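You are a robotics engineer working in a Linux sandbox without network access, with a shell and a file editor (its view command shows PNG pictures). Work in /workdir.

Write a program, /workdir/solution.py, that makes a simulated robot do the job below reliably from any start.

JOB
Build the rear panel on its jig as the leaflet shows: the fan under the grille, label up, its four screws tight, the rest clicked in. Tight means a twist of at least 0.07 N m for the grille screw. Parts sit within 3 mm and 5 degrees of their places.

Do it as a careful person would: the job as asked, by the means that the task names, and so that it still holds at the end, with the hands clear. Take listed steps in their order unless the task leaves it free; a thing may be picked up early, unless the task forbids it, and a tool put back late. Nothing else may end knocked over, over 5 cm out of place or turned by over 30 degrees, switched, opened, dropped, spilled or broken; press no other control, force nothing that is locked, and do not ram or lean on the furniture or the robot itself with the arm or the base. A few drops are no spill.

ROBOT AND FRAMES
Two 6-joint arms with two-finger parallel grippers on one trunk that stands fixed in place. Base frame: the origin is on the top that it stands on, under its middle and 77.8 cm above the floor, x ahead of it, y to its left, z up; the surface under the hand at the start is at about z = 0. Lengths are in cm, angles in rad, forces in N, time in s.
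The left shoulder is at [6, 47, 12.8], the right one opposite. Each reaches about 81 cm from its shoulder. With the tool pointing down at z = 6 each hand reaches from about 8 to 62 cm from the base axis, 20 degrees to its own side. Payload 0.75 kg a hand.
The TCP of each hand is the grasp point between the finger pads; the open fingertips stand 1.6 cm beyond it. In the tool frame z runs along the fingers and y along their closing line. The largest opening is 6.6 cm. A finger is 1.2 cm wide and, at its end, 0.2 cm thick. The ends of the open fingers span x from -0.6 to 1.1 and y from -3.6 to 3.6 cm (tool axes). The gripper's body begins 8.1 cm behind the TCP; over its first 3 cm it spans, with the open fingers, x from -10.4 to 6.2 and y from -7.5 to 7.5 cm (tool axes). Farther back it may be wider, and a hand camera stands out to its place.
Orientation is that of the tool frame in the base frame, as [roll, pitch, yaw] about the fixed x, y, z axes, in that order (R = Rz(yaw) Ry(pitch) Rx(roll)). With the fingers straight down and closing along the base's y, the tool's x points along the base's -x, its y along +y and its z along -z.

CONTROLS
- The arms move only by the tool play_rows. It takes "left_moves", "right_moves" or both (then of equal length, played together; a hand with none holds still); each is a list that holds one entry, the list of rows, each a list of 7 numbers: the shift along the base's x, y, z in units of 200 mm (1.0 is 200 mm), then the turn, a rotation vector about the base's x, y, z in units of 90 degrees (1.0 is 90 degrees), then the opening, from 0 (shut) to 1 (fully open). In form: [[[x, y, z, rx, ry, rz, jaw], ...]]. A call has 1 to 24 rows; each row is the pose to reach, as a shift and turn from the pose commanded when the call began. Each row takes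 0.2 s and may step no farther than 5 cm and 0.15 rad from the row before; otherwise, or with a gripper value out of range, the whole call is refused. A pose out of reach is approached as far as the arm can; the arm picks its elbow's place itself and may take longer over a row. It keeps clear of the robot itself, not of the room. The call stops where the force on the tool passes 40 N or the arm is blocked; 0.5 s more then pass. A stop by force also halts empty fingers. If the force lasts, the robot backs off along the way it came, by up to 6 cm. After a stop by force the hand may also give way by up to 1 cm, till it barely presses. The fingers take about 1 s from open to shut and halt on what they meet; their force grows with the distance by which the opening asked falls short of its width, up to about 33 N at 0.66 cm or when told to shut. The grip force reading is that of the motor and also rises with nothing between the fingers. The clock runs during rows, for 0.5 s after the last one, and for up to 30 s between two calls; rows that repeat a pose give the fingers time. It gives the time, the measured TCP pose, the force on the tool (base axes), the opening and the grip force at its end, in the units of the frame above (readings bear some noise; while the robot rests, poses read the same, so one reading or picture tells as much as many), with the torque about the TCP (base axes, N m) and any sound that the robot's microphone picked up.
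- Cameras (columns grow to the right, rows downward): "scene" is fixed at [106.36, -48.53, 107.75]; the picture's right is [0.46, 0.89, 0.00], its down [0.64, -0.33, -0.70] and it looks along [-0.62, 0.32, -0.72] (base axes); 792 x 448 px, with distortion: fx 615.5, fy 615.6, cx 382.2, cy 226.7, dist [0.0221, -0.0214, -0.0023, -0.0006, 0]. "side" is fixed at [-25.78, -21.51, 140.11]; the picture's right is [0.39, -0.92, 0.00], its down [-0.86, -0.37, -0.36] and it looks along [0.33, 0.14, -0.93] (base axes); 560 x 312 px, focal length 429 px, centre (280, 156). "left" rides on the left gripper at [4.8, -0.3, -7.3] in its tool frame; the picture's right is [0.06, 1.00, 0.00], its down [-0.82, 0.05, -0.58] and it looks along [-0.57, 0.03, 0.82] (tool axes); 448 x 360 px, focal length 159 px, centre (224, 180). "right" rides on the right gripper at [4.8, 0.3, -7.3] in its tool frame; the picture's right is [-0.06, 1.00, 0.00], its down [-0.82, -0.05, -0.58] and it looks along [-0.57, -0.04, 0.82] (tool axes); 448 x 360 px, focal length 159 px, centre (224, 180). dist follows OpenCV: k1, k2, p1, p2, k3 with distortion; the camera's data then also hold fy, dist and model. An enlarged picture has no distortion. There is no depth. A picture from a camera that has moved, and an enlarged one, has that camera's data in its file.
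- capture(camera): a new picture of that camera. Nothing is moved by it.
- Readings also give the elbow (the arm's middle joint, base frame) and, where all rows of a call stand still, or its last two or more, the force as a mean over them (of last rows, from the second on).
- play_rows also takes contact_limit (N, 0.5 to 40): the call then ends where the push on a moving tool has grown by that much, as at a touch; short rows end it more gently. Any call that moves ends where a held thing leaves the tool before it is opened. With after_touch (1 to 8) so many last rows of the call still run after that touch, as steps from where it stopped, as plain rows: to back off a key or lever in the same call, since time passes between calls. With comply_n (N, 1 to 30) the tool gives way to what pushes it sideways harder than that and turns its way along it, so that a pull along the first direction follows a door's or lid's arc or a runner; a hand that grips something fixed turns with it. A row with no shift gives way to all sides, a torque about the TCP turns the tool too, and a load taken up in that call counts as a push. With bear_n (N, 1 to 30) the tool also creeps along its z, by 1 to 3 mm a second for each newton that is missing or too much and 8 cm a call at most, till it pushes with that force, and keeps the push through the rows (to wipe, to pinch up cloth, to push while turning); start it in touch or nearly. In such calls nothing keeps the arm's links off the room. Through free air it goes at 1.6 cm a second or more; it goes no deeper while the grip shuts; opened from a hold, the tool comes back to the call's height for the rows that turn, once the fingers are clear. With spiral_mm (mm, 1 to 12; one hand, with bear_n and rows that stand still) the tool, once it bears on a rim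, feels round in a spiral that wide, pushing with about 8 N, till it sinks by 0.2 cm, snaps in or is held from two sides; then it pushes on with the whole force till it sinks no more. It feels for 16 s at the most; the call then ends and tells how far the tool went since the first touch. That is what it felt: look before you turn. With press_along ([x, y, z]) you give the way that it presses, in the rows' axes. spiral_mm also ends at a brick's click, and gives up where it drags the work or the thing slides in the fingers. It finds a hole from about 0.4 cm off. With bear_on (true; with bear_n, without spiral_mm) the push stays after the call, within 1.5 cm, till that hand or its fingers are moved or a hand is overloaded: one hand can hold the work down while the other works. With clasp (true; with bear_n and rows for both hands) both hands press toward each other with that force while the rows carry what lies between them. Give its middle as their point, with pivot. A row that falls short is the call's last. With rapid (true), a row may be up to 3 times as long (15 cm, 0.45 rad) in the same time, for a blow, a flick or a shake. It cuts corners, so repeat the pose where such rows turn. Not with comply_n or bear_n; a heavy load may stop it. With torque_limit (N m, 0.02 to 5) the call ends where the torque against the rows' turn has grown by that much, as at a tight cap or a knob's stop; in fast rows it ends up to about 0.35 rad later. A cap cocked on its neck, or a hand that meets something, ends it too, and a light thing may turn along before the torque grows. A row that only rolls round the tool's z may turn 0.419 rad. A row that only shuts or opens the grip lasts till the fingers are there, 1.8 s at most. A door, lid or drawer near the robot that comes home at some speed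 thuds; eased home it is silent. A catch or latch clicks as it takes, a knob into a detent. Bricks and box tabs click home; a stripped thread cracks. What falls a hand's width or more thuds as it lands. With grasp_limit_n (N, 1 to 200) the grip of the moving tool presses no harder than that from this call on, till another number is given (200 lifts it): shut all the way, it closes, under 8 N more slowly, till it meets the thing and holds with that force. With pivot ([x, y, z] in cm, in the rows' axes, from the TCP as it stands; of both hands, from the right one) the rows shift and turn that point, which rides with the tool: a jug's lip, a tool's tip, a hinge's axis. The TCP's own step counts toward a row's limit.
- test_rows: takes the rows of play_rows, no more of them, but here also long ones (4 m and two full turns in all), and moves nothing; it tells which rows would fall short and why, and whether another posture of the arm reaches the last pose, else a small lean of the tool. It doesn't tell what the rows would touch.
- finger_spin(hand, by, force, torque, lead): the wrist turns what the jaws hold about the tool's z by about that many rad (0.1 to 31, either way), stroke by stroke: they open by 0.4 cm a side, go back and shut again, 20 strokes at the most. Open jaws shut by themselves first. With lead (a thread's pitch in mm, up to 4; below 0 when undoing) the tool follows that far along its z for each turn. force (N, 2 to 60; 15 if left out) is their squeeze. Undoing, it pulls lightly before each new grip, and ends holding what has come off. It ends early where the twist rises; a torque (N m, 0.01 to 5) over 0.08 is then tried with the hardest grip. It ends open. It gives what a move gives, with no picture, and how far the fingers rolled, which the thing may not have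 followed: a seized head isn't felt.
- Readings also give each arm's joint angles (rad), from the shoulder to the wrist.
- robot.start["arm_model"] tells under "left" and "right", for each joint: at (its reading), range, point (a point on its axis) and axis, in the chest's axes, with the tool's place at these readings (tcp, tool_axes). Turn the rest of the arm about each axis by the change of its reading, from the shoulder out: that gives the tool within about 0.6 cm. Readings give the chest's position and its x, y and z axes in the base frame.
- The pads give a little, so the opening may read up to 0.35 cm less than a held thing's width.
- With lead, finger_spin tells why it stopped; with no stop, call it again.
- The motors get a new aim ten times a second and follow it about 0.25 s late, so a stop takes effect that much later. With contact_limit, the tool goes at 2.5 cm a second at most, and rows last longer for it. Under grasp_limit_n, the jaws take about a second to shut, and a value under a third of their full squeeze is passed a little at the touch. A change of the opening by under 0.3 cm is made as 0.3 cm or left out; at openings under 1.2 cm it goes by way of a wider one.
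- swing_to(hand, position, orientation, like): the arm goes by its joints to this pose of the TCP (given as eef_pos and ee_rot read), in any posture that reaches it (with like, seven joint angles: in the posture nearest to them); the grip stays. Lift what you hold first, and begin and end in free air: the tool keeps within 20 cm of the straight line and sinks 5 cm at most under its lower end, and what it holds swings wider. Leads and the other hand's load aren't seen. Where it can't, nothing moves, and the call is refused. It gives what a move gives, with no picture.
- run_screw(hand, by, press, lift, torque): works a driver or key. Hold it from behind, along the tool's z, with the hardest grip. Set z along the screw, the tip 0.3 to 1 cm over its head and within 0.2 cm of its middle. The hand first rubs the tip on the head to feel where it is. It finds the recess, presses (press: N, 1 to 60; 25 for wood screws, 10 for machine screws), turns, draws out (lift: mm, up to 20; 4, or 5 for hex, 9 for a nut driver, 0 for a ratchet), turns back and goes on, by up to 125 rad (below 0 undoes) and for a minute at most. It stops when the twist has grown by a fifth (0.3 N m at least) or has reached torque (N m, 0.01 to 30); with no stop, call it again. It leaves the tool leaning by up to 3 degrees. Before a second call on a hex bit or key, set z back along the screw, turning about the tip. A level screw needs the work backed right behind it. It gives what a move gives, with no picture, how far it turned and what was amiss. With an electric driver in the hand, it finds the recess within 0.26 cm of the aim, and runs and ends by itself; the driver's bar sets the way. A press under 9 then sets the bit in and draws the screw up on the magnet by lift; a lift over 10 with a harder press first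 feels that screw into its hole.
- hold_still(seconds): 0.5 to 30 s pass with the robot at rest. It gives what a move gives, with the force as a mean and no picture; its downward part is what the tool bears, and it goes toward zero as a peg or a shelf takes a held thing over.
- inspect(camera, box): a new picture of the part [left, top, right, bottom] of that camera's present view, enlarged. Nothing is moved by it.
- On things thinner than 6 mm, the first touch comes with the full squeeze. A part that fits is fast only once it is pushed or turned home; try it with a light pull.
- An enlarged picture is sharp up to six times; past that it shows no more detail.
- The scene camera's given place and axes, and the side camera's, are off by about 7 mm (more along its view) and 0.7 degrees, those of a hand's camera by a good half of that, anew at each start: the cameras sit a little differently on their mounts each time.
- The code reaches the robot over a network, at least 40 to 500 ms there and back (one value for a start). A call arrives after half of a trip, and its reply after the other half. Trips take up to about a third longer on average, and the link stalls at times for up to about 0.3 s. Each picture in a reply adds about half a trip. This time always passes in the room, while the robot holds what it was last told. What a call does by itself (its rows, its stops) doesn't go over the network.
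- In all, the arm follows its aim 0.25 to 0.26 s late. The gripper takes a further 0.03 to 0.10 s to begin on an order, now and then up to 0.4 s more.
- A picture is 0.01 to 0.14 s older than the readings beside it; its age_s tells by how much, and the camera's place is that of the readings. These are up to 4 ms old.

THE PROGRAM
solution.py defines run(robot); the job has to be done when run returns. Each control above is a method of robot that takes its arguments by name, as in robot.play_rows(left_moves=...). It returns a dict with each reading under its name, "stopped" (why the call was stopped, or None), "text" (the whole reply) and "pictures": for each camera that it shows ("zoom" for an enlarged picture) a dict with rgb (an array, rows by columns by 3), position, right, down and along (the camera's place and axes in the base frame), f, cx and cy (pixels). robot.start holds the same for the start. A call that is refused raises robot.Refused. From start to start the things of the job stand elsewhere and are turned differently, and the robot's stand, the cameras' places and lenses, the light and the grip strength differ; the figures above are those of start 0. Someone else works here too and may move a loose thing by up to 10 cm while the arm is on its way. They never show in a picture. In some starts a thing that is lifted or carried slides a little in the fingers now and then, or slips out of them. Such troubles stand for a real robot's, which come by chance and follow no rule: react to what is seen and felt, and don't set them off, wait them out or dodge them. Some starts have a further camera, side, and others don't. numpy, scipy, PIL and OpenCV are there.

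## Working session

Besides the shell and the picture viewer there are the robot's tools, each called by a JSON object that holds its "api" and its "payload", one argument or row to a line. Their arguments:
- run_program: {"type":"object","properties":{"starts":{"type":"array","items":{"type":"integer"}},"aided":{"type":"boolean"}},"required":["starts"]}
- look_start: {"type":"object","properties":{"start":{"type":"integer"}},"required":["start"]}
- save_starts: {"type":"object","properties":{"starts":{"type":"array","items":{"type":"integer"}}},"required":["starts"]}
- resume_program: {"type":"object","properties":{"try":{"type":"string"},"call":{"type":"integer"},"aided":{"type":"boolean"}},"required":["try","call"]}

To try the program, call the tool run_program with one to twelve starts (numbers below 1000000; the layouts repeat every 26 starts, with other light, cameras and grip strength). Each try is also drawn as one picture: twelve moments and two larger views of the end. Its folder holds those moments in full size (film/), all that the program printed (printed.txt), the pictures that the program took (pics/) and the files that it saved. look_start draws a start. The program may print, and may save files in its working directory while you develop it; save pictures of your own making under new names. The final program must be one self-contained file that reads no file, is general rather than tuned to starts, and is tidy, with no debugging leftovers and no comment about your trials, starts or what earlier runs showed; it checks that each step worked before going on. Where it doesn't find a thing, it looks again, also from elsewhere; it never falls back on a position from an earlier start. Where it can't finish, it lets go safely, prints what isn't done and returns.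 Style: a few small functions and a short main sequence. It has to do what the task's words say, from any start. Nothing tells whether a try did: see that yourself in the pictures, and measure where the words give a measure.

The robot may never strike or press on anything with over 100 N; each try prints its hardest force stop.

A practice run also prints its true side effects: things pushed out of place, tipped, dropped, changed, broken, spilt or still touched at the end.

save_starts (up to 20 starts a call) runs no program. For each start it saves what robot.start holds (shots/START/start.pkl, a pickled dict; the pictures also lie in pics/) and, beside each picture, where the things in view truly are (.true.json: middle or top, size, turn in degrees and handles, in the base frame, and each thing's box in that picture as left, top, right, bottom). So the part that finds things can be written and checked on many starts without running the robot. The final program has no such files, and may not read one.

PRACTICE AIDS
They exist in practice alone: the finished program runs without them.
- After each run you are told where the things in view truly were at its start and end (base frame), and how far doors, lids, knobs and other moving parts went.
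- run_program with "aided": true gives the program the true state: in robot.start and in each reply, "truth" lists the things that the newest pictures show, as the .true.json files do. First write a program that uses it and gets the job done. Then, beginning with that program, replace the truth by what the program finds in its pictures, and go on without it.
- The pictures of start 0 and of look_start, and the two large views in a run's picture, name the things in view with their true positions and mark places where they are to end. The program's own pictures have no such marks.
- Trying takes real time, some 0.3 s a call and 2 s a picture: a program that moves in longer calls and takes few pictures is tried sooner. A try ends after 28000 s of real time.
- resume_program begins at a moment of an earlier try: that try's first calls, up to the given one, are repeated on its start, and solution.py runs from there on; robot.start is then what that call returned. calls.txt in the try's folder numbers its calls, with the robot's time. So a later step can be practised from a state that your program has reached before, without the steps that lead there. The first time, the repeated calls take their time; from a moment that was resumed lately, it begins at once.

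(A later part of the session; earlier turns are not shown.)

```bash
cd /workdir && cat src/c_models.py src/e_calib.py src/f_room.py src/g_kinds.py
```

```text
# ---------------------------------------------------------------- the things of the job

TIP = np.array([0.35, 0, 1.64])                      # middle of the fingertips' end, in the tool frame
OPEN, SHUT = 6.6, 0.06
FAN_X, PANEL_LEVEL, SHEET = -8, 3.5, 0.2
SCREW_HOLES = [(FAN_X + a, b) for a, b in ((-2.5, -2.5), (2.5, 2.5), (-2.5, 2.5), (2.5, -2.5))]
SLOT_XS = 8.9 + 2.032 * np.arange(4)


def corner_guides(x, half_x, half_y, leg_x, leg_y, straight, top, chamfer):
    profile = (0, 1), (0.5, 1), (0, straight), (chamfer, top), (0.5, top)
    for a, b in product((-1, 1), repeat=2):
        yield np.array([(x + a * (half_x + t), b * (half_y + s), z) for t, z in profile for s in (-leg_y, 0.5)])
        yield np.array([(x + a * (half_x + s), b * (half_y + t), z) for t, z in profile for s in (-leg_x, 0)])


def finger_section(opening, back):
    """The corners of one finger, so far behind its end."""
    return np.array([(x, opening / 2 + y, TIP[2] - back) for x in (-0.14 - 0.363 * back, 0.85 + 0.197 * back)
                     for y in (0.1 * back, min(0.155 + 0.465 * back, 2.9))])


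def fingers(opening, *backs):
    finger = np.vstack([finger_section(opening, back) for back in backs])
    return Shape([finger, finger * (1, -1, 1)])


def blank(length, width, plug_length, plug_width, rib_length, rib_width):
    return Shape([plug(plug_length, plug_width, 0, 0.58, 0.12), box(length, width, 0.58, 0.69),
                  box(rib_length, rib_width, 0.69, 1.7)])


def paddle(*profile):
    return np.array([(x, y, z) for x, top in profile for y in (-0.55, 0.55) for z in (1.6, top)])


JIG = Shape([box(36.4, 12.8, 0, 1),
             *(box(1.4, 1.2, 1, PANEL_LEVEL, x, y) for x in (-15.8, -3, 7, 15.8) for y in (-4.4, 4.4)),
             *corner_guides(FAN_X, 3.03, 3.03, 1.6, 1.1, 1.8, 2.2, 0.25),
             *corner_guides(0, 16.53, 5.03, 1.8, 1.3, 3.9, 4.4, 0.35)])
FLANGE = np.array([(x, y, z) for x in (-16.5, 16.5) for y, z in ((5, 0), (5, 1.6), (4.85, 1.6), (4.85, SHEET))])
PANEL = Shape([FLANGE, FLANGE * (1, -1, 1)], sheet=box(33, 9.7, 0, SHEET), holes=[
    rect(1.96, 1.34, SHEET, -14, 2.1), rect(2.75, 2, SHEET, -14, -2), rect(10, 3, SHEET, 2.2, -2.1),
    *(ring(0.59, SHEET, x, y) for x, y in SCREW_HOLES), *(ring(1.62, SHEET, x, 2.4) for x in (0, 4.4)),
    *(rect(1.15, 7.05, SHEET, x) for x in SLOT_XS)])
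COVER = Shape([box(33, 9.7, 0, SHEET)])
FAN = Shape([rounded(6, 6, 0.3, 0, 0.35), rounded(6, 6, 0.3, 2.15, 2.5), lathe((5.95, 0.35), (5.95, 2.15)),
             *(lathe((0.8, 0.35), (0.8, 2.15)) + (x - FAN_X, y, 0) for x, y in SCREW_HOLES)],
            [rect(1.82, 1.82, 2.52), ring(5.68, 2.5, corners=32), *(ring(0.41, 2.5, x - FAN_X, y) for x, y in SCREW_HOLES)])
SCREW = Shape([lathe((0.3, 0), (0.493, 0.155), (0.493, 0.975)), lathe((0.85, 0.975), (0.85, 1.3), (0.73, 1.4))],
              [ring(0.73, 1.4), ring(0.557, 1.4)])
ROCKER = Shape([plug(1.9, 1.28, 0, 1.3, 0.15), box(2.19, 1.55, 1.3, 1.6),
                paddle((-0.85, 1.8), (0, 1.89)), paddle((0, 1.89), (0.85, 2.15))])
INLET = Shape([plug(2.7, 1.95, 0, 1.8, 0.18), rounded(3.1, 2.4, 0.2, 1.8, 2.5)],
              [np.c_[[-1.2, 1.2, 1.2, 0.7, -0.7, -1.2], [-0.8, -0.8, 0.3, 0.8, 0.8, 0.3], [2.5] * 6]])
GROMMET = Shape([lathe((1.3, 0), (1.59, 0.19), (1.59, 0.7)), lathe((2.3, 0.7), (2.3, 1.3), (2.02, 1.42))])
PORT_BLANK = blank(10.6, 3.6, 9.94, 2.93, 4.4, 0.56)
SLOT_BLANK = blank(7.82, 1.71, 6.98, 1.09, 3.6, 0.47)
JIG_FITTINGS = [*JIG.solids[1:], box(8.2, 1, 1, 1.05, 0, -5.7), *(box(1, 1, 1, 1.2, x, y) for x in (-17.4, 17.4) for y in (-5.6, 5.6))]
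LEAFLET = Shape([np.vstack([rect(42.5, 19, 0), rect(42.5, 4, 26.5, 0, 7.5)])])
DRIVER_STAND = Shape([box(20, 8, 0, 6), *(lathe((4.6, 6), (4.6, top)) + x * X for x, top in ((-4.35, 19), (4.35, 23.5)))])
SCREW_REST = Shape([box(11, 3, 0, 1.2)])


# ---------------------------------------------------------------- calibration on the jig

ERROR_SPREAD = np.r_[[0.04] * 6, 0.008, 0.008, [0.3] * 3, [0.008] * 3]
LOOSE = np.array([3, 3, 3, 0.1, 0.1, 0.1])


def level(T, z):
    """T laid flat at height z."""
    return pose((*T[:2, 3], z)) @ spin(Z, heading(T[:3, 0]))


def all_pixels(view):
    return np.moveaxis(np.indices(view.rgb.shape[:2])[::-1], 0, -1)


def largest_patch(mask):
    _, labels, stats, _ = cv2.connectedComponentsWithStats(mask.astype(np.uint8))
    return labels == 1 + np.argmax(np.r_[stats[1:, cv2.CC_STAT_AREA], 0])


def rectangle_poses(points):
    """Both poses that lay the x axis along a cloud of points on the bench."""
    middle, (length, width), angle = cv2.minAreaRect(points[:, :2].astype(np.float32))
    return [pose((*middle, 0)) @ spin(Z, angle + 90 * (length < width) + flip) for flip in (0, 180)]


def jig_guesses(view):
    red, green, blue = np.moveaxis(view.smooth, -1, 0)
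    ground = view.on_level(all_pixels(view), 1)
    mask = (blue - red > 0.42 * blue) & (blue > green + 8) & (abs(ground[..., :2] - (24, 0)) < (18, 36)).all(-1)
    plate = largest_patch(cv2.erode(mask.astype(np.uint8), np.ones((3, 3))))
    poses = rectangle_poses(ground[plate]) if plate.sum() > 500 else []
    return [T @ pose(shift * X) for T in poses for shift in (-2.5, 0, 2.5)]


def note(arm, view, fit, blur, of_jig):
    """One sighting of the jig or the fingers, with the matrix that weighs its misfit."""
    spread = inv(fit.weight + 1e-6 * np.eye(6)) + np.diag(blur * np.repeat([1, 0.05], 3)) ** 2
    return arm, arm.q, view.T, fit.T, np.linalg.cholesky(inv(spread)).T, of_jig


def solve_errors(arms, jig, notes):
    """The arms' errors and the jig's pose that explain all sightings best."""
    flat = level(jig.T, 0)

    def misfit(x):
        errors, T = dict(zip(arms, x[3:].reshape(2, -1))), nudge(flat, np.r_[x[:2], 0, 0, 0, x[2]])
        rows = [weigh @ between(seen, camera @ inv(arm.camera(q, errors[arm])) @ (T if of_jig else arm.tool(q, errors[arm])))
                for arm, q, camera, seen, weigh, of_jig in notes]
        return np.r_[np.concatenate(rows), x[3:] / np.tile(ERROR_SPREAD, 2)]

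    x = least_squares(misfit, np.r_[0, 0, 0, arms[0].errors, arms[1].errors], loss='soft_l1', f_scale=2, x_scale='jac').x
    jig.T, arms[0].errors, arms[1].errors = nudge(flat, np.r_[x[:2], 0, 0, 0, x[2]]), x[3:17], x[17:]


def sight_jig(view, jig):
    """The jig in this view: near where it is expected, else wherever it is blue."""
    best = None
    for guess in ([] if jig.T is None else [jig.T]) + jig_guesses(view):
        fit = Fit(view, JIG, guess, LOOSE, (14, 10, 7, 5, 4, 3, 2))
        best = fit if fit.share > (best.share if best else 0.66) else best
        if best and guess is jig.T:
            break
    return best


def varied_views(arm, jig, count):
    """Free poses that look at the jig, as unlike each other as may be, in a short round."""
    poses = np.array([sight(jig.T[:3, 3] + (0, along, 1), bearing, slant, distance) for along, bearing, slant, distance
                      in product((-9, -3, 3, 9), range(0, 360, 15), (5, 25, 45), (18, 24))])
    poses = poses[arm.gaps(arm.joints(poses), OPEN, 0.5) > 2]
    q, chosen, tour = arm.joints(poses) * (3, 3, 2, 2, 2, 1), [0], [arm.q * (3, 3, 2, 2, 2, 1)]
    while len(chosen) < min(count, len(q)):
        chosen.append(norm(q[:, None] - q[chosen], axis=2).min(1).argmax())
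    while chosen and len(q):
        nearest = chosen.pop(norm(q[chosen] - tour[-1], axis=1).argmin())
        tour.append(q[nearest])
        yield poses[nearest]


def calibrate(arms, things):
    """Finds the jig, and from views of it where hands and cameras truly are."""
    jig, notes = Thing(JIG, None, JIG_FITTINGS), []

    def take(arm, poses):
        view = view_from(arm, poses)
        fit = view and sight_jig(view, jig)
        if fit:
            notes.append(note(arm, view, fit, 0.02, True))
            jig.T = fit.T if jig.T is None else jig.T
            solve_errors(arms, jig, notes)
        return bool(fit)

    for arm in arms:
        starts = [sight((x, -y * arm.sign, 1), 0, 15, 31) for x, y in ((23, 10), (20, 4), (27, 14), (17, 14))]
        if not any(take(arm, [T]) for T in starts) or sum(take(arm, [T]) for T in varied_views(arm, jig, 10)) < 5:
            raise Trouble('the %s camera does not find the jig' % arm.side)
        notes += finger_notes(arm)
        solve_errors(arms, jig, notes)
        park(arm)
    things.append(jig)
    return jig


def finger_notes(arm):
    notes = []
    for opening in (2.5, OPEN):
        arm.grip(opening)
        view = arm.look(apply(arm.tool(), TIP - Z), opening + 1.5)
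        view.blockers = [(fingers(arm.opening, 3.3, 5.9), arm.tool())]
        fit = Fit(view, fingers(arm.opening, 0, 3.5), arm.tool(), [0.2] * 3 + [0.01] * 3, (12, 8, 5, 3, 2))
        if fit.share > 0.4:
            notes.append(note(arm, view, fit, 0.03, False))
    return notes


# ---------------------------------------------------------------- the workstation

def robot_things():
    """The post between the arms, and their feet with the room that the robot keeps round them."""
    post = Shape([lathe((11, 0), (11, 6.5), (7, 8)), lathe((7, 0), (7, 11)), lathe((4.6, 0), (4.6, 130))])
    foot = [lathe((22.8, 0), (22.8, 1.5)), lathe((13, 0), (13, 8)), lathe((9, 0), (9, 20)), box(16, 10, 0, 7, -11)]
    room = Shape([lathe((22.6, 0), (22.6, 7)), lathe((16, 0), (16, 20)), foot[3]])
    return [Thing(post, pose()), *(Thing(room, pose((6, y, 0)), foot) for y in (-47, 47))]


def unknown_things():
    """Where things may stand, till the cameras have seen them."""
    return [Thing(Shape([solid]), pose(), []) for solid in
            (box(40, 90, 0, 28, 66, -5), box(14, 36, 0, 24, 35, -30), box(90, 140, 0, 4, 30, 0))]


def wake(arms):
    """Both arms rise, draw back and park."""
    for arm, other in zip(arms, arms[::-1]):
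        arm.other, fold = other, max(0.9 - arm.q[2], 0)
        arm.follow([arm.q + (0, -0.35 - 0.6 * fold, fold, 0, 0, 0)], learn=False)
    for arm in arms:
        park(arm)


# ---------------------------------------------------------------- the parts and how they are held

ROUND, TUMBLING = range(0, 360, 20), range(-180, 180, 6)


def pinch(height, width, bearing=0, y=0):
    """Where the fingers may close on a part: a frame whose y is their closing line, and the width there."""
    return pose((0, y, height)) @ spin(Z, bearing), width


class Kind:
    """A sort of part.

    seats are its places in the frame of the mounted panel; so far above them is its entry. It looks
    the same when turned by its twins. It lies on the bench in one of its rests, and may also be let go
    in its drops. grips are tool poses in its frame: at each pinch, so deep in the fingers, at each of the
    leans. It is fitted by the first pinches, at leans within a range. A print (points, 1 for light or
    -1 for dark, step) shows how it is turned.
    """

    def __init__(self, name, shape, seats, entry, pinches, twins=(0, 180), rests=(pose(),), drops=(),
                 leans=range(-60, 61, 10), fitting=(2, -20, 20), depth=(0, 0, 0.5), print_=None):
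        self.name, self.shape, self.seats, self.entry, self.print = name, shape, seats, entry, print_
        self.twins = np.array([spin(Z, angle) for angle in twins])
        self.rests, self.drops = ([pose(-apply(T, shape.middle) * (1, 1, 0) - apply(T, shape.points)[:, 2].min() * Z) @ T
                                   for T in poses] for poses in (rests, drops))
        low, high = shape.points.min(0), shape.points.max(0)
        grid = np.array(list(product(*(np.linspace(a, b, 2 + int((b - a) / 2.5)) for a, b in zip(low, high)))))
        self.skin = grid if len(grid) > 8 else shape.points[ConvexHull(shape.points).vertices]
        count, least, most = fitting
        self.grips, self.widths, self.fitting = map(np.array, zip(*(
            (frame @ spin(Z, flip) @ spin(Y, lean) @ DOWN @ pose(depth - TIP), width,
             0.12 * abs(lean - (least + most) / 2) if i < count and least <= lean <= most else np.inf)
            for (i, (frame, width)), flip, lean in product(enumerate(pinches), (0, 180), leans))))


def dots(spots, length, width, z):
    return np.array([(x + a * length, y + b * width, z) for x, y in spots for a in (-0.5, 0, 0.5) for b in (-0.5, 0, 0.5)])


FANS = Kind('fan', FAN, [pose((FAN_X, 0, -2.5))], 1.2, [pinch(1.9, 6), pinch(1.9, 6, 90)], (0,), fitting=(2, -30, 30),
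            print_=(dots([(-0.73, 0.39), (0.73, 0.39)], 0.06, 0.18, 2.52), -1, 90))
PANELS = Kind('panel', PANEL, [pose()], 0.9, [pinch(0.95, 0.15, 0, y) for y in (-4.925, 4.925)], (0,))
SCREWS = Kind('screw', SCREW, [pose((x, y, -0.35)) for x, y in SCREW_HOLES], 0.55, [pinch(1.13, 0.85), pinch(0.5, 0.35)], ROUND,
              [spin(Y, 75), spin(Y, 180)], [spin(Y, 110)], TUMBLING, (1, -42, -24), (-0.1, 0, 0.28))
ROCKERS = Kind('rocker', ROCKER, [pose((-14, 2.1, SHEET - 1.3))], 1.3,
               [pinch(1.95, 1.1), pinch(1.45, 2.19, 90), pinch(1.45, 1.55), *((pose(Z) @ spin(X, a), 2) for a in (90, -90))],
               (0,), [pose(), spin(X, 82), spin(X, -82)], (), TUMBLING, (1, -12, 12), (0, 0, 0.3))
INLETS = Kind('inlet', INLET, [pose((-14, -2, SHEET - 1.8))], 1.8, [pinch(2.4, 2.4), pinch(2.4, 3.1, 90)], (0,),
              print_=(dots([(-0.7, -0.2), (0, 0.2), (0.7, -0.2)], 0.15, 0.2, 2.3), 1, 180))
PORT_BLANKS = Kind('port blank', PORT_BLANK, [pose((2.2, -2.1, SHEET - 0.58))], 0.58, [pinch(1.5, 0.56)])
GROMMETS = Kind('grommet', GROMMET, [pose((x, 2.4, SHEET - 0.7)) for x in (0, 4.4)], 0.7, [pinch(1.3, 2.3)], ROUND)
SLOT_BLANKS = Kind('slot blank', SLOT_BLANK, [pose((x, 0, SHEET - 0.58)) @ spin(Z, 90) for x in SLOT_XS], 0.58, [pinch(1.5, 0.47)])
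KINDS = FANS, PANELS, SCREWS, ROCKERS, INLETS, PORT_BLANKS, GROMMETS, SLOT_BLANKS        # in the leaflet's order


class Part(Thing):
    def __init__(self, kind, T):
        super().__init__(kind.shape, T)
        self.kind, self.home, self.tight, self.turned = kind, False, False, 0

    def middle(self):
        return apply(self.T, self.shape.middle)


def parts(things, kind):
    return [thing for thing in things if isinstance(thing, Part) and thing.kind is kind]
```

```bash
cd /workdir && cat src/h_find.py src/i_plan.py
```

```text
# ---------------------------------------------------------------- finding the parts

ON_BENCH = (0.2, 0.2, 0.08, 0.01, 0.01, 0.07)        # how far a guess at a lying part may be off
CELL = 0.25
SURVEY = [(x, y) for y in (52, 32, 12, -8, -28, -44) for x in (4, 22, 40, 56)[::1 if y in (52, 12, -28) else -1]
          if np.hypot(x - 6, abs(y) - 47) > 12 and (x < 50 or y > 20)]


def cells(*ranges):
    return np.stack(np.meshgrid(*(np.arange(low, high, CELL) for low, high in ranges), 0, indexing='ij'), -1)[:, :, 0]


BENCH = cells((-4, 74), (-56, 66))


def ground(things, points):
    """The height of what a part at these points lies on: the bench or the jig's plate."""
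    jig = next(thing for thing in things if thing.shape is JIG)
    return 1.0 * (abs(apply(inv(jig.T), points)[..., :2]) < (18.1, 6.3)).all(-1)


def open_pixels(view, things, margin):
    """Where neither the fingers nor known things are in the picture."""
    covers = [(shape.solids, T) for shape, T in view.blockers[:1]] + [(thing.cover, thing.T) for thing in things]
    return 1 - cv2.dilate(np.max([view.silhouette(*cover) for cover in covers], 0), np.ones((margin, margin)))


def chart(views, things):
    """For each cell of the bench: how surely something unknown lies there, and whether it was seen."""
    points = BENCH + (0.4 + ground(things, BENCH))[..., None] * Z
    found, seen = np.zeros((2,) + BENCH.shape[:2])
    for view in views:
        u, v = np.moveaxis(view.project(points).astype(np.float32), -1, 0)
        free, far = open_pixels(view, things, 5), norm(points - view.T[:3, 3], axis=2)
        weight = (far < 2 * view.T[2, 3]) / far ** 4
        found += weight * cv2.remap(free & view.foreign(), u, v, cv2.INTER_NEAREST)
        seen += weight * cv2.remap(free, u, v, cv2.INTER_NEAREST)
    return found / (seen + 1e-8), seen > 0


def footprint(views, things, length, width, turn=16):
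    """The pose of the rectangle, lying roughly along y, whose outline shows best on the bench."""
    found, seen = chart(views, things)
    filled, matches = (np.where(found > 0.85, 1, -1) * seen).astype(np.float32), []
    for yaw in range(-90 - turn, turn - 89, 2):
        outside = (abs(apply(spin(Z, -yaw), cells(*[(-24, 24.1)] * 2))[..., :2]) - (length / 2, width / 2)).max(-1)
        outline = -np.sign(outside) * (abs(outside) < 0.8)
        match = cv2.filter2D(filled, -1, outline / abs(outline).sum(), borderType=cv2.BORDER_CONSTANT)
        matches.append((match.max(), pose(BENCH.reshape(-1, 3)[match.argmax()]) @ spin(Z, yaw)))
    match, T = max(matches, key=lambda pair: pair[0])
    return T if match > 0.25 else None


def blobs(views, things):
    """The middle and size of each unknown thing on the bench, the plainest first."""
    found = cv2.GaussianBlur(chart(views, things)[0], (0, 0), 1)
    count, labels = cv2.connectedComponents((found > 0.3).astype(np.uint8))
    seen = [(BENCH[labels == i], found[labels == i].max()) for i in range(1, count)]
    seen.sort(key=lambda blob: (-np.digitize(blob[1], (0.45, 0.62)), heading(blob[0].mean(0)) * -1))
    sizes = [norm(np.ptp(points, axis=0)) for points, _ in seen]
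    return [(points.mean(0), size) for (points, _), size in zip(seen, sizes) if 0.3 < size < 22][:30]


def patches(view, free):
    """The filled outlines of the unknown things that lie wholly in the picture."""
    mask = cv2.morphologyEx(free & view.foreign(), cv2.MORPH_CLOSE, np.ones((5, 5)))
    mask = cv2.morphologyEx(mask, cv2.MORPH_OPEN, np.ones((3, 3)))
    for outline in cv2.findContours(mask, cv2.RETR_EXTERNAL, cv2.CHAIN_APPROX_SIMPLE)[0]:
        if cv2.contourArea(outline) > 900 and outline.min() > 0 and (outline < np.array(mask.shape[::-1]) - 1).all():
            yield cv2.drawContours(np.zeros_like(mask), [outline], -1, 1, -1) & free


def centre(mask):
    moments = cv2.moments(mask, True)
    return np.array([moments['m10'], moments['m01']]) / max(moments['m00'], 1)


def outline_of(view, kind, T):
    """A part's silhouette. The rim of a lying screw mirrors the bench, so that is left out."""
    slim = 0.82 if kind is SCREWS and T[2, 2] > -0.9 else 1
    return view.silhouette([solid * (slim, slim, 1) for solid in kind.shape.solids], T)


def overlap(view, patch, free, kind, T):
    """How well the part's silhouette covers the patch, once it is shifted on its level onto it."""
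    height = apply(T, kind.shape.middle)[2]
    for _ in range(3):
        drawn = outline_of(view, kind, T) & free
        shift = np.diff(view.on_level([centre(drawn), centre(patch)], height), axis=0)[0]
        T = pose(shift * drawn.any()) @ T
    return cv2.countNonZero(drawn & patch) / max(cv2.countNonZero(drawn | patch), 1), T


def refine(view, patch, free, kind, T):
    """A better pose, and how sure it is: for a screw by its outline, for the others by their edges too."""
    if kind is SCREWS:
        tries = [overlap(view, patch, free, kind, nudge(T, np.r_[[0] * 5, turn])) for turn in np.linspace(-0.1, 0.1, 7)]
        return *max(tries, key=lambda pair: pair[0]), kind
    fit = seek(view, kind.shape, T, ON_BENCH)
    return (overlap(view, patch, free, kind, fit.T)[0] + fit.share) / 2, fit.T, kind


def identify(view, patch, free, kinds, things):
    """How sure, at what pose and of which kind the part is that explains a patch best."""
    height = ground(things, view.on_level(centre(patch), 1.4))
    spot, guesses, tried = pose((*view.on_level(centre(patch), height + 0.8)[:2], height)), [], []
    for kind in kinds:
        for rest in kind.rests:
            drawn = outline_of(view, kind, spot @ rest)
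            if max(0.4 * patch.sum(), 0.6 * drawn.sum()) < (drawn & free).sum() < 2.5 * patch.sum():
                guesses += [(*overlap(view, patch, free, kind, spot @ spin(Z, yaw) @ rest), kind) for yaw in range(0, 360, 10)]
    guesses.sort(key=lambda guess: -guess[0])
    for cover, T, kind in guesses:
        alike = [norm(between(T @ twin, other)[3:]) < 0.6 for k, other in tried if k is kind for twin in kind.twins]
        if cover > max(guesses[0][0] - 0.15, 0.5) and len(tried) < 10 and not any(alike):
            tried.append((kind, T))
    return max([(0, None, None)] + [refine(view, patch, free, kind, T) for kind, T in tried], key=lambda result: result[0])


def facing(view, kind, T):
    """Of the turns that leave a part's outline as it is, the one that its print shows."""
    if kind.print is None:
        return T
    points, tone, step = kind.print
    return max((T @ spin(Z, turn) for turn in range(0, 360, step)),
               key=lambda turned: tone * view.colours(view.project(apply(turned, points))[None]).mean())


def look_at(arms, point, distance, slant, size=None):
    """A view of a point from about that slant, by the arm that is handier; None if neither gets there."""
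    ways = np.array(list(product(range(0, 360, 30), (0, 15, 30, 45))))
    poses = [sight(point, *way, distance) for way in ways]
    costs = abs(ways[:, 1] - slant) / 10 + CHANCE.uniform(0, slant / 15, len(ways))
    for arm in sorted(arms, key=lambda arm: arm.sign * point[1] + 8 * arm.parked):
        view = view_from(arm, poses, None if size is None else point, size, costs)
        if view:
            return view
    return None


def tour(arms, spots, distance, slant):
    return list(filter(None, (look_at(arms, np.r_[spot[:2], 0], distance, slant) for spot in spots)))


def missing(things, kinds=KINDS):
    return [kind for kind in kinds if len(parts(things, kind)) < len(kind.seats)]


def find_panel(arms, things, guess, slant):
    view = guess is not None and look_at(arms, guess[:3, 3], 28, slant)
    if view:
        view.blockers += [(thing.shape, thing.T) for thing in things if thing.cover]
        fits = [seek(view, PANEL, guess @ spin(Z, flip), (0.5, 0.5, 0.05, 0.005, 0.005, 0.03)) for flip in (0, 180)]
        best = max(fits, key=lambda fit: fit.share)
        if best.share > 0.55:
            things.append(Part(PANELS, best.T))


def examine(arms, things, point, size, slant):
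    """Takes a close look at a spot, and notes the parts that it knows there."""
    view = look_at(arms, point + (0.5 + ground(things, point)) * Z, max(size + 8, 18), slant, size + 3.5)
    free = view and open_pixels(view, things, 9)
    for patch in patches(view, free) if view else []:
        sure, T, kind = identify(view, patch, free, [kind for kind in KINDS if kind is not PANELS], things)
        if sure > (0.65 if kind is SCREWS else 0.73) and kind in missing(things):
            things.append(Part(kind, facing(view, kind, T)))


def find_parts(arms, things, views, slant, kinds=KINDS):
    if missing(things, [PANELS]):
        find_panel(arms, things, footprint(views, things, 33, 10, 44), slant)
    for point, size in blobs(views, things):
        known = any(thing.shape.distance(apply(inv(thing.T), point + 0.5 * Z)) < 0.3 for thing in things if isinstance(thing, Part))
        if missing(things, kinds) and not known:
            examine(arms, things, point, size, slant)


def search(arms, things, near, kinds=KINDS):
    """Looks for the missing parts: near a point, then farther round it, then from elsewhere."""
    for reach, distance, slant in ((0, 28, 0), (24, 24, 15), (100, 30, 0), (100, 22, 30)):
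        if missing(things, kinds):
            spots = [near] + [spot for spot in SURVEY if norm(spot - near[:2]) < reach]
            find_parts(arms, things, tour(arms, spots, distance, slant), slant, kinds)


def survey(arms, things, jig, unknown):
    """Finds the leaflet, the drivers' stand, the screw rest and all the parts."""
    views = tour(arms, SURVEY, 32, 0)
    charted = [*things, Thing(JIG, jig.T)]
    for shape, length, width, zone in ((LEAFLET, 42.5, 19, unknown[0]), (PANEL, 33, 10, None),
                                       (DRIVER_STAND, 20, 8, unknown[1]), (SCREW_REST, 11, 3, None)):
        T = footprint(views, charted, length, width)
        if T is not None:
            charted.append(Thing(shape, T))
            things[:] = [thing for thing in things if thing is not zone] + charted[-1:] * (shape is not PANEL)
    find_parts(arms, things, views, 0)
    search(arms, things, jig.T[:3, 3])
    things.remove(unknown[2])


# ---------------------------------------------------------------- planning the moves

HOVER, MOVE_COST = 3.0, 6


def gape(width):
    return min(width + 1.1, OPEN)


def hold_costs(arm, part, places, grips, widths=None, itself=False):
    """For each place and grip: how awkward that hold is, and which twin of the place suits it best.

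    Only where the grips' widths are given is the hand checked against other things, or the part itself too.
    """
    holds = part.kind.twins[:, None] @ grips
    up = np.einsum('pi,tgij->ptgj', places[:, 2, :3], holds[..., :3, :3])
    live = np.nonzero((up[..., 2] < -0.45) & (abs(up[..., 1]) < 0.3))
    tools = places[live[0]] @ holds[live[1:]]
    q = arm.joints(tools)
    lowest = (tools[:, 2, :3] @ finger_section(0, 0).T).min(1) + tools[:, 2, 3]
    cost = 1.7 * np.arccos(np.minimum(-tools[:, 2, 2], 1)) + 0.1 * abs(q[:, 5]) + 5 * np.maximum(0.1 - lowest, 0)
    cost += 4 * np.maximum(abs(q[:, 2] - 1.7) - 0.7, 0) + 4 * np.maximum(0.8 - q[:, 4], 0)
    cost[~((q > JOINT_LOW + (0, 0, 0.05, 0, 0.2, 0)) & (q < JOINT_HIGH - 0.05)).all(1)] = np.inf
    for width in [] if widths is None else set(widths):
        for poses, need in ((raised(tools, 0.25), 0.04), (raised(tools, HOVER), 0.3), (tools @ pose(-HOVER * Z), 0.3)):
            check = np.flatnonzero(np.isfinite(cost) & (widths[live[2]] == width))
            cost[check[arm.gaps(arm.joints(poses[check]), gape(width), 0.4, [] if itself else [part]) < need]] = np.inf
    costs = np.full(up.shape[:3], np.inf)
    costs[live] = cost
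    return costs.min(1), costs.argmin(1)


def stages(part, things):
    """Poses to set the part down in, at a dozen spots spread over the bench that have room for it."""
    spots = np.array([(x, y, 0.0) for x in range(10, 47, 2) for y in range(-30, 31, 2)])
    room = np.min([t.shape.distance(apply(inv(t.T), spots + 0.4 * Z)) for t in things if t is not part], 0) - part.shape.radius
    merit, chosen = np.where(room > 2, 4 * np.minimum(room, 5) - abs(spots[:, 1]), -np.inf), []
    while len(chosen) < 12 and np.isfinite(merit.max()):
        chosen.append(spots[merit.argmax()])
        merit[norm(spots - chosen[-1], axis=1) < 7.5] = -np.inf
    return np.array([pose(spot) @ spin(Z, yaw) @ rest for spot in chosen for yaw in range(0, 360, 30)
                     for rest in part.kind.rests + part.kind.drops]).reshape(-1, 4, 4)


def cheapest(costs, direct):
    """The places and holds by which a part gets from place 0 to place 1, given each hold's cost at each place."""
    value = np.where(np.arange(len(costs)) == 1, 0, np.inf)
    for _ in range(4):
        onward = (costs + value[:, None]).min(0)
        value[2:] = MOVE_COST + (costs[2:] + onward).min(1)
    way, holds = [0], []
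    while way[-1] != 1:
        totals = costs[way[-1]] + costs + value[:, None]
        totals[1] += 0 if direct or len(way) > 1 else np.inf
        if not np.isfinite(totals.min()):
            return None, None
        place, hold = np.unravel_index(totals.argmin(), totals.shape)
        way, holds = way + [place], holds + [hold]
    return way, holds


def plan(arms, part, goal, direct, doubt):
    """The next move toward the goal: straight there, or to a spot from which that is easier.

    Gives the arm, its grip, the part's pose at both ends and whether that is the goal, or None if there is
    no way. With doubt, after a failure, it may choose otherwise than before.
    """
    kind = part.kind
    places = np.array([part.T, goal, *stages(part, arms[0].things)])
    costs, twins = np.concatenate([hold_costs(arm, part, places, kind.grips) for arm in arms], 2)
    extra = CHANCE.uniform(0, 2 * doubt, costs.shape)
    extra[1] += np.tile(kind.fitting, 2)
    extra[2:] += (places[2:, 2, 2:3] < -0.1) * 3
    checked = set()
    while True:
        way, holds = cheapest(costs + extra, direct)
        if not way:
            return None
        if checked >= set(way):
            arm, grip = divmod(holds[0], len(kind.grips))
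            ends = [places[place] @ kind.twins[int(twins[place, holds[0]])] for place in way[:2]]
            return arms[arm], grip, *ends, way[1] == 1
        fresh = list(set(way) - checked)
        costs[fresh], twins[fresh] = np.concatenate([hold_costs(arm, part, places[fresh], kind.grips, kind.widths) for arm in arms], 2)
        checked |= set(fresh)


def makeshift(arms, part):
    """For a hemmed-in part: the arm, grip and width of a skewed hold for which there is room."""
    kind = part.kind
    usual = CHANCE.integers(len(kind.grips), size=40000 // len(kind.twins))
    skews, turned = CHANCE.uniform(-1, 1, (len(usual), 3)) * (0.3, 0.1, 1), np.tile(np.eye(4), (len(usual), 1, 1))
    turned[:, :3, :3] = Rotation.from_rotvec(skews).as_matrix()
    grips, widths = kind.grips[usual] @ pose(TIP) @ turned @ pose(-TIP), kind.widths[usual] + 0.5
    costs, twins = np.stack([hold_costs(arm, part, part.T[None], grips, widths, True) for arm in arms], 1)[:, :, 0]
    if not np.isfinite(costs).any():
        raise Trouble('the %s cannot be reached' % kind.name)
    arm, best = divmod((costs + 3 * norm(skews, axis=1)).argmin(), len(grips))
    part.T = part.T @ kind.twins[int(twins[arm, best])]
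    return arms[arm], grips[best], widths[best]
```

```bash
cd /workdir && cat src/j_handle.py src/k_job.py
```

```text
# ---------------------------------------------------------------- picking up and setting down

IN_HAND = np.array([0.15, 0.08, 0.1, 0.04, 0.1, 0.04])         # how far a part may shift as it is pinched
CLOSE_BY = np.array([0.1, 0.1, 0.03, 0.005, 0.005, 0.005])      # how far the calibration may be off


def watch(arm, part, margin=1.5):
    """An enlarged view of the part, with what may stand in front of it."""
    view = arm.look(part.middle(), 2 * part.shape.radius + margin)
    view.blockers += [(thing.shape, thing.T) for thing in arm.things if thing is not part
                      and thing.shape.distance(apply(inv(thing.T), part.middle())) < part.shape.radius + 5]
    return view


def locate(arm, part):
    """Measures afresh where a loose part lies."""
    view = watch(arm, part, 3)
    if part.kind is SCREWS:
        free = open_pixels(view, [thing for thing in arm.things if thing is not part], 5)
        near = [patch for patch in patches(view, free) if (patch & outline_of(view, SCREWS, part.T)).any()]
        sure, T, _ = identify(view, max(near, key=np.sum), free, [SCREWS], arm.things) if near else (0, None, None)
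    else:
        fit = seek(view, part.shape, part.T, ON_BENCH)
        sure, T = fit.share, fit.T
    if sure < 0.55:
        raise Lost(part)
    part.T = min(T @ part.kind.twins, key=lambda twin: norm(between(twin, part.T)[3:]))


def gauge(arm):
    """Measures how the load sits in the fingers."""
    part, tool = arm.load, arm.tool()
    view, axes = watch(arm, part), tool @ pose(TIP - 0.5 * Z)
    for spread in (IN_HAND, 3 * IN_HAND):
        T = seek(view, part.shape, part.T, spread, axes).T
        line = apply(T, part.shape.middle) - view.T[:3, 3]
        fit = max((Fit(view, part.shape, part.T, spread, (3, 2, 2), axes, pose(share * line) @ T)
                   for share in np.linspace(-0.04, 0.04, 7)), key=lambda fit: fit.snug)
        if fit.share > 0.4:
            part.T, arm.held = fit.T, inv(tool) @ fit.T
            return
    raise Trouble('the %s sits askew in the fingers' % part.kind.name)


def back_off(arm):
    arm.slide(arm.tool() @ pose(-HOVER * Z), learn=False)


def pick(part, arm, grip, width):
    arm.jaw = gape(width)
    arm.travel(part.T @ grip @ pose(-HOVER * Z))
    locate(arm, part)
    hold = part.T @ grip
    lowest = apply(hold, fingers(arm.jaw, 0, 1).points)[:, 2].min()
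    hold = raised(hold, max(apply(part.T, part.shape.points)[:, 2].min() + 0.05 - lowest, 0))
    arm.settle(hold @ pose(-1.5 * Z), 0.1)
    arm.slide(hold, 0.2, learn=False)
    arm.settle(hold, 0.08)
    arm.grip(0)
    if not max(width - 1, SHUT) < arm.opening < width + 0.3:
        arm.grip(gape(width))
        back_off(arm)
        raise Lost(part)
    arm.load, arm.held, arm.pinch = part, inv(arm.tool()) @ part.T, width
    arm.slide(raised(arm.tool(), HOVER))


def hold_at(arm, T, tolerance):
    arm.settle(T @ inv(arm.held), tolerance, arm.held[:3, 3])


def let_go(arm):
    arm.load = None
    arm.grip(gape(arm.pinch))
    back_off(arm)


def set_down(arm, T):
    part = arm.load
    arm.travel(raised(T, HOVER) @ inv(arm.held))
    hold_at(arm, raised(T, 0.5), 0.15)
    arm.slide(T @ inv(arm.held), 0.2, learn=False)
    let_go(arm)
    locate(arm, part)


def handiest(arm, places):
    """Of these poses and their twins, the one in which the load is best put down as it is held."""
    costs, twins = hold_costs(arm, arm.load, places, inv(arm.held)[None], np.array([arm.pinch]))
    if not np.isfinite(costs).any():
        raise Trouble('the %s cannot be put down as it is held' % arm.load.kind.name)
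    best = (costs[:, 0] + 0.03 * norm(places[:, :3, 3] - arm.load.T[:3, 3], axis=1)).argmin()
    return places[best] @ arm.load.kind.twins[twins[best, 0]]


def put_aside(arm):
    set_down(arm, handiest(arm, stages(arm.load, arm.things)))


def move(arms, doubt, part, seat, direct):
    """Moves the part to a spot from which its seat is easier to get to; with direct, into the seat if it can."""
    planned = plan(arms, part, seat, direct, doubt)
    if not planned:
        arm, grip, width = makeshift(arms, part)
        pick(part, arm, grip, width)
        return put_aside(arm)
    arm, grip, part.T, target, final = planned
    pick(part, arm, part.kind.grips[grip], part.kind.widths[grip])
    gauge(arm)
    return fit_in(arm, seat) if final else set_down(arm, target)


# ---------------------------------------------------------------- fitting

def sighted(arm, seat):
    """The load's seat as the camera sees it from here, going by the panel or the jig, and most by its own rim."""
    base = [thing for thing in arm.things if thing.shape is JIG or thing.shape is PANEL and thing.home][-1]
    kind, T = arm.load.kind, base.T
    view = arm.look(seat[:3, 3], 2 * kind.shape.radius + 6)
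    view.blockers += [(thing.shape, thing.T) for thing in arm.things if isinstance(thing, Part) and thing is not base
                      and (thing is arm.load or thing.home and thing.kind is not FANS)]
    for spread, reach in ((CLOSE_BY, np.inf), (CLOSE_BY * (1, 1, 0.3, 0.2, 0.2, 1), kind.shape.radius)):
        view.scope = raised(seat, kind.entry)[:3, 3], reach
        fit = seek(view, base.shape, T, spread, pose(seat[:3, 3]))
        T = fit.T if fit.share > 0.4 else T
    return T @ inv(base.T) @ seat


def height(arm, seat):
    """How far the load's foot is above the seat."""
    return (arm.tool() @ arm.held)[2, 3] - seat[2, 3]


def lay_in(arm, seat):
    hold_at(arm, raised(seat, arm.load.kind.entry + 0.4), 0.08)
    arm.slide(raised(seat, -0.1) @ inv(arm.held), 0.15, learn=False)
    return height(arm, seat) < 0.35


def click_in(arm, seat):
    """Feels a part into its hole, then presses harder and harder till it snaps."""
    entry = arm.load.kind.entry
    hold_at(arm, raised(seat, entry + 0.25), 0.05)
    arm.play([inverse(arm.aim, arm.sign)] * 3, bear_n=10, spiral_mm=4, press_along=[0, 0, -1])
    q = arm.joints(raised(arm.tool(), -height(arm, seat)))
    for force in range(15, 60, 5):
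        if 'snap' in arm.said or height(arm, seat) > entry + 0.1 or arm.thrust > 31:
            break
        arm.press(q, arm.held[:3, 3], force)
    return 'snap' in arm.said


def stand_in(arm, seat):
    """Lowers a screw into its hole by the shoulder alone, so that it keeps its course."""
    mouth = arm.joints(raised(seat, SCREWS.entry) @ inv(arm.held))
    arm.settle(arm.tool(arm.dipped(mouth, -0.35)), 0.04, arm.held[:3, 3], 0.3)
    arm.follow([arm.dipped(arm.q, height(arm, seat))], learn=False)
    for _ in range(2):
        if height(arm, seat) > 0.12:
            aim = inverse(arm.aim, arm.sign)
            arm.play(np.linspace(aim, arm.dipped(aim, 0.4), 4))
    gauge(arm)
    return height(arm, seat) < 0.25 and arm.load.T[2, 2] > 0.98


def in_seat(arm, part, seat):
    """The pose of a part as it is seen in this seat; None if it is not seen there."""
    part.T = seat
    view = watch(arm, part)
    view.blockers += [(COVER, panel.T) for panel in parts(arm.things, PANELS) if panel.home]
    fit = seek(view, part.shape, seat, (0.06, 0.06, 0.2, 0.03, 0.03, 0.02))
    return fit.T if fit.share > 0.5 else None


def check_seat(arm, part, seat):
    """Looks whether a part that was let go sits in its seat, if need be from other sides too."""
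    for turn in (0, 35, -70):
        if turn:
            arm.slide(raised(arm.tool(), 1) @ spin(Z, turn), 1)
        seen = in_seat(arm, part, seat)
        if seen is not None and norm(apply(seen, part.shape.points) - apply(seat, part.shape.points), axis=1).max() < 0.35:
            return
    if seen is None:
        raise Lost(part)
    part.T = seen
    raise Trouble('the %s does not sit right' % part.kind.name)


def fit_in(arm, seat):
    """Puts the load into its seat and lets go. After a miss it also aims nearer and farther."""
    part, kind = arm.load, arm.load.kind
    enter = {FANS: lay_in, PANELS: lay_in, SCREWS: stand_in}.get(kind, click_in)
    seat = handiest(arm, seat[None])
    arm.travel(raised(seat, kind.entry + 2) @ inv(arm.held))
    for aside in (0, 0, -0.12, 0.12, 0, -0.24, 0.24):
        gauge(arm)
        hold_at(arm, raised(seat, kind.entry + 0.8), 0.15)
        gauge(arm)
        aim = sighted(arm, seat)
        ahead = spin(Z, heading(seat[:3, 3] - arm.camera(arm.q, arm.errors)[:3, 3]))[:3, 0]
        if enter(arm, pose(aside * ahead) @ aim):
            let_go(arm)
            check_seat(arm, part, aim)
            part.T, part.home = seat, True
            return
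        arm.slide(raised(arm.tool(), kind.entry + 0.8 - height(arm, seat)), learn=False)
    raise Trouble('the %s does not go in' % kind.name)


# ---------------------------------------------------------------- tightening

SWEEP, SLACK = 2.65, 1.7                             # of a stroke either way; the opening between strokes
TWIST, MOST_TWIST = 0.15, 0.35                       # N m read at a tight screw, the wrist's friction included; to stop at
THREAD, PITCH = 6 * 2 * np.pi, 0.07                  # the turn that takes a standing screw to its seat


def roll(arm, angle, rows, **options):
    """Turns the last joint alone to that angle; higher is clockwise from above."""
    aims = np.tile(inverse(arm.aim, arm.sign), (2, 1))
    aims[1, 5] = arm.sign * angle
    arm.play(np.linspace(*aims, 1 + rows)[1:], **options)


def over_screw(arm, seat):
    """The upright hand round a screw, its finger ends on the sheet and its last joint wound back."""
    T = pose(seat[:3, 3] + (SCREWS.entry - 0.05) * Z) @ DOWN @ pose(-TIP[2] * Z)
    return T @ pose(turn=(-SWEEP - arm.sign * arm.joints(T)[5]) * Z)


def stroke(arm, screw, hold, angle, force):
    """Pinches the screw, the fingers pressing on the sheet with that force, and turns it. True if it resisted."""
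    roll(arm, -SWEEP, 1 + int((arm.sign * arm.q[5] + SWEEP) / 0.39))
    arm.settle(hold, 0.08, TIP * Z)
    arm.jaw = 0
    arm.press(arm.q, TIP, force)
    gripped = arm.opening > 0.7
    if gripped:
        roll(arm, angle - SWEEP, 10 + int(2 * angle), torque_limit=MOST_TWIST)
        screw.turned += arm.sign * arm.q[5] + SWEEP
    resisted = arm.twist > TWIST or 'torque grew' in arm.said
    arm.grip(SLACK)
    if not gripped:
        back_off(arm)
        raise Trouble('the fingers miss the screw')
    return resisted


def tighten(arms, doubt, screw, seat):
    """Runs a screw down with the fingers, then tightens it in the middle of their pads, where they hold best."""
    arm = max(arms, key=lambda arm: arm.gaps(arm.joints(over_screw(arm, seat))[None], SLACK, 0, arm.things)[0])
    arm.jaw, resisted = SLACK, 0
    arm.travel(raised(over_screw(arm, seat), 2))
    seen = in_seat(arm, screw, raised(seat, -PITCH * min(screw.turned, THREAD) / 2 / np.pi))
    if seen is None and doubt > 1:
        raise Lost(screw)
    hold = over_screw(arm, seat if seen is None else pose((*seen[:2, 3], seat[2, 3])))
    arm.settle(raised(hold, 0.8), point=TIP * Z)
    while screw.turned < THREAD - 1:
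        stroke(arm, screw, hold @ pose(-0.1 * X), min(2 * SWEEP, THREAD - screw.turned), 3)
    for _ in range(8):
        resisted += resisted < 3 and stroke(arm, screw, hold @ pose(-TIP[0] * X), 1.1, 15)
    back_off(arm)
    seen = in_seat(arm, screw, raised(seat, -PITCH * THREAD / 2 / np.pi))
    screw.tight = resisted == 3 and (seen is None or seen[2, 3] < screw.T[2, 3] + 0.2)


# ---------------------------------------------------------------- the job

PATIENCE = 20                                        # tries at one step


def loose(things, kind):
    return [part for part in parts(things, kind) if not part.home]


def install(arms, doubt, kind, seat):
    """Moves a part of this kind toward the seat, and into it if it can."""
    things = arms[0].things
    if not loose(things, kind):
        search(arms, things, seat[:3, 3], [kind])
    choice = sorted(loose(things, kind), key=lambda part: norm(part.middle() - seat[:3, 3]))
    if not choice:
        raise Trouble('no %s is to be found' % kind.name)
    move(arms, doubt, choice[doubt // 2 % len(choice)], seat, True)


def pending(things, mounted):
    """The steps that are not done, in the leaflet's order: each a name, a function and its arguments."""
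    for part in [part for kind in KINDS for part in loose(things, kind)]:
        if ground(things, part.middle()) == 1 and part.kind is not PANELS:
            yield 'clear the jig', move, part, mounted @ part.kind.seats[0], False
    for kind in KINDS:
        seated = {number: part for number, seat in enumerate(kind.seats) for part in parts(things, kind)
                  if part.home and norm((part.T - mounted @ seat)[:3, 3]) < 1}
        for number, seat in enumerate(kind.seats):
            if number not in seated:
                yield 'fit %s %d' % (kind.name, number + 1), install, kind, mounted @ seat
        for number, seat in enumerate(kind.seats if kind is SCREWS else []):
            if number not in seated or not seated[number].tight:
                yield 'tighten screw %d' % (number + 1), tighten, seated.get(number), mounted @ seat


def free_hands(arms):
    for arm in arms:
        if arm.load:
            put_aside(arm)


def build(arms, things, mounted):
    """Takes the first open step till none is left. After a mishap it frees the hands and finds what was lost."""
    tries, doubts, lost = Counter(), Counter(), []
    while pending_step := next(pending(things, mounted), None):
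        name, step, *arguments = pending_step
        tries[name] += 1
        if tries[name] > PATIENCE:
            return
        try:
            free_hands(arms)
            while lost:
                search(arms, things, lost[-1].middle(), [lost.pop().kind])
            step(arms, doubts[name], *arguments)
        except Trouble as trouble:
            print('%s: %s' % (name, trouble))
            doubts[name] += 1
            if isinstance(trouble, Lost):
                things.remove(trouble.part)
                lost.append(trouble.part)


def withdraw(arms):
    """Puts down what is still held and parks both arms, as far as that can be done."""
    for step in (free_hands, lambda arms: park(arms[0]), lambda arms: park(arms[1])):
        try:
            step(arms)
        except Trouble as trouble:
            print('While withdrawing:', trouble)


def run(robot):
    unknown = unknown_things()
    things = robot_things() + unknown
    arms = [Arm(robot, side, things) for side in ('left', 'right')]
    try:
        wake(arms)
        jig = calibrate(arms, things)
        survey(arms, things, jig, unknown)
        mounted = raised(jig.T, PANEL_LEVEL)
        build(arms, things, mounted)
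        undone = [name for name, *_ in pending(things, mounted)]
    except (Trouble, robot.Refused) as trouble:
        undone = ['the panel, as %s' % trouble]
    withdraw(arms)
    print('Not done: ' + ', '.join(undone) if undone else 'The rear panel is built.')
```

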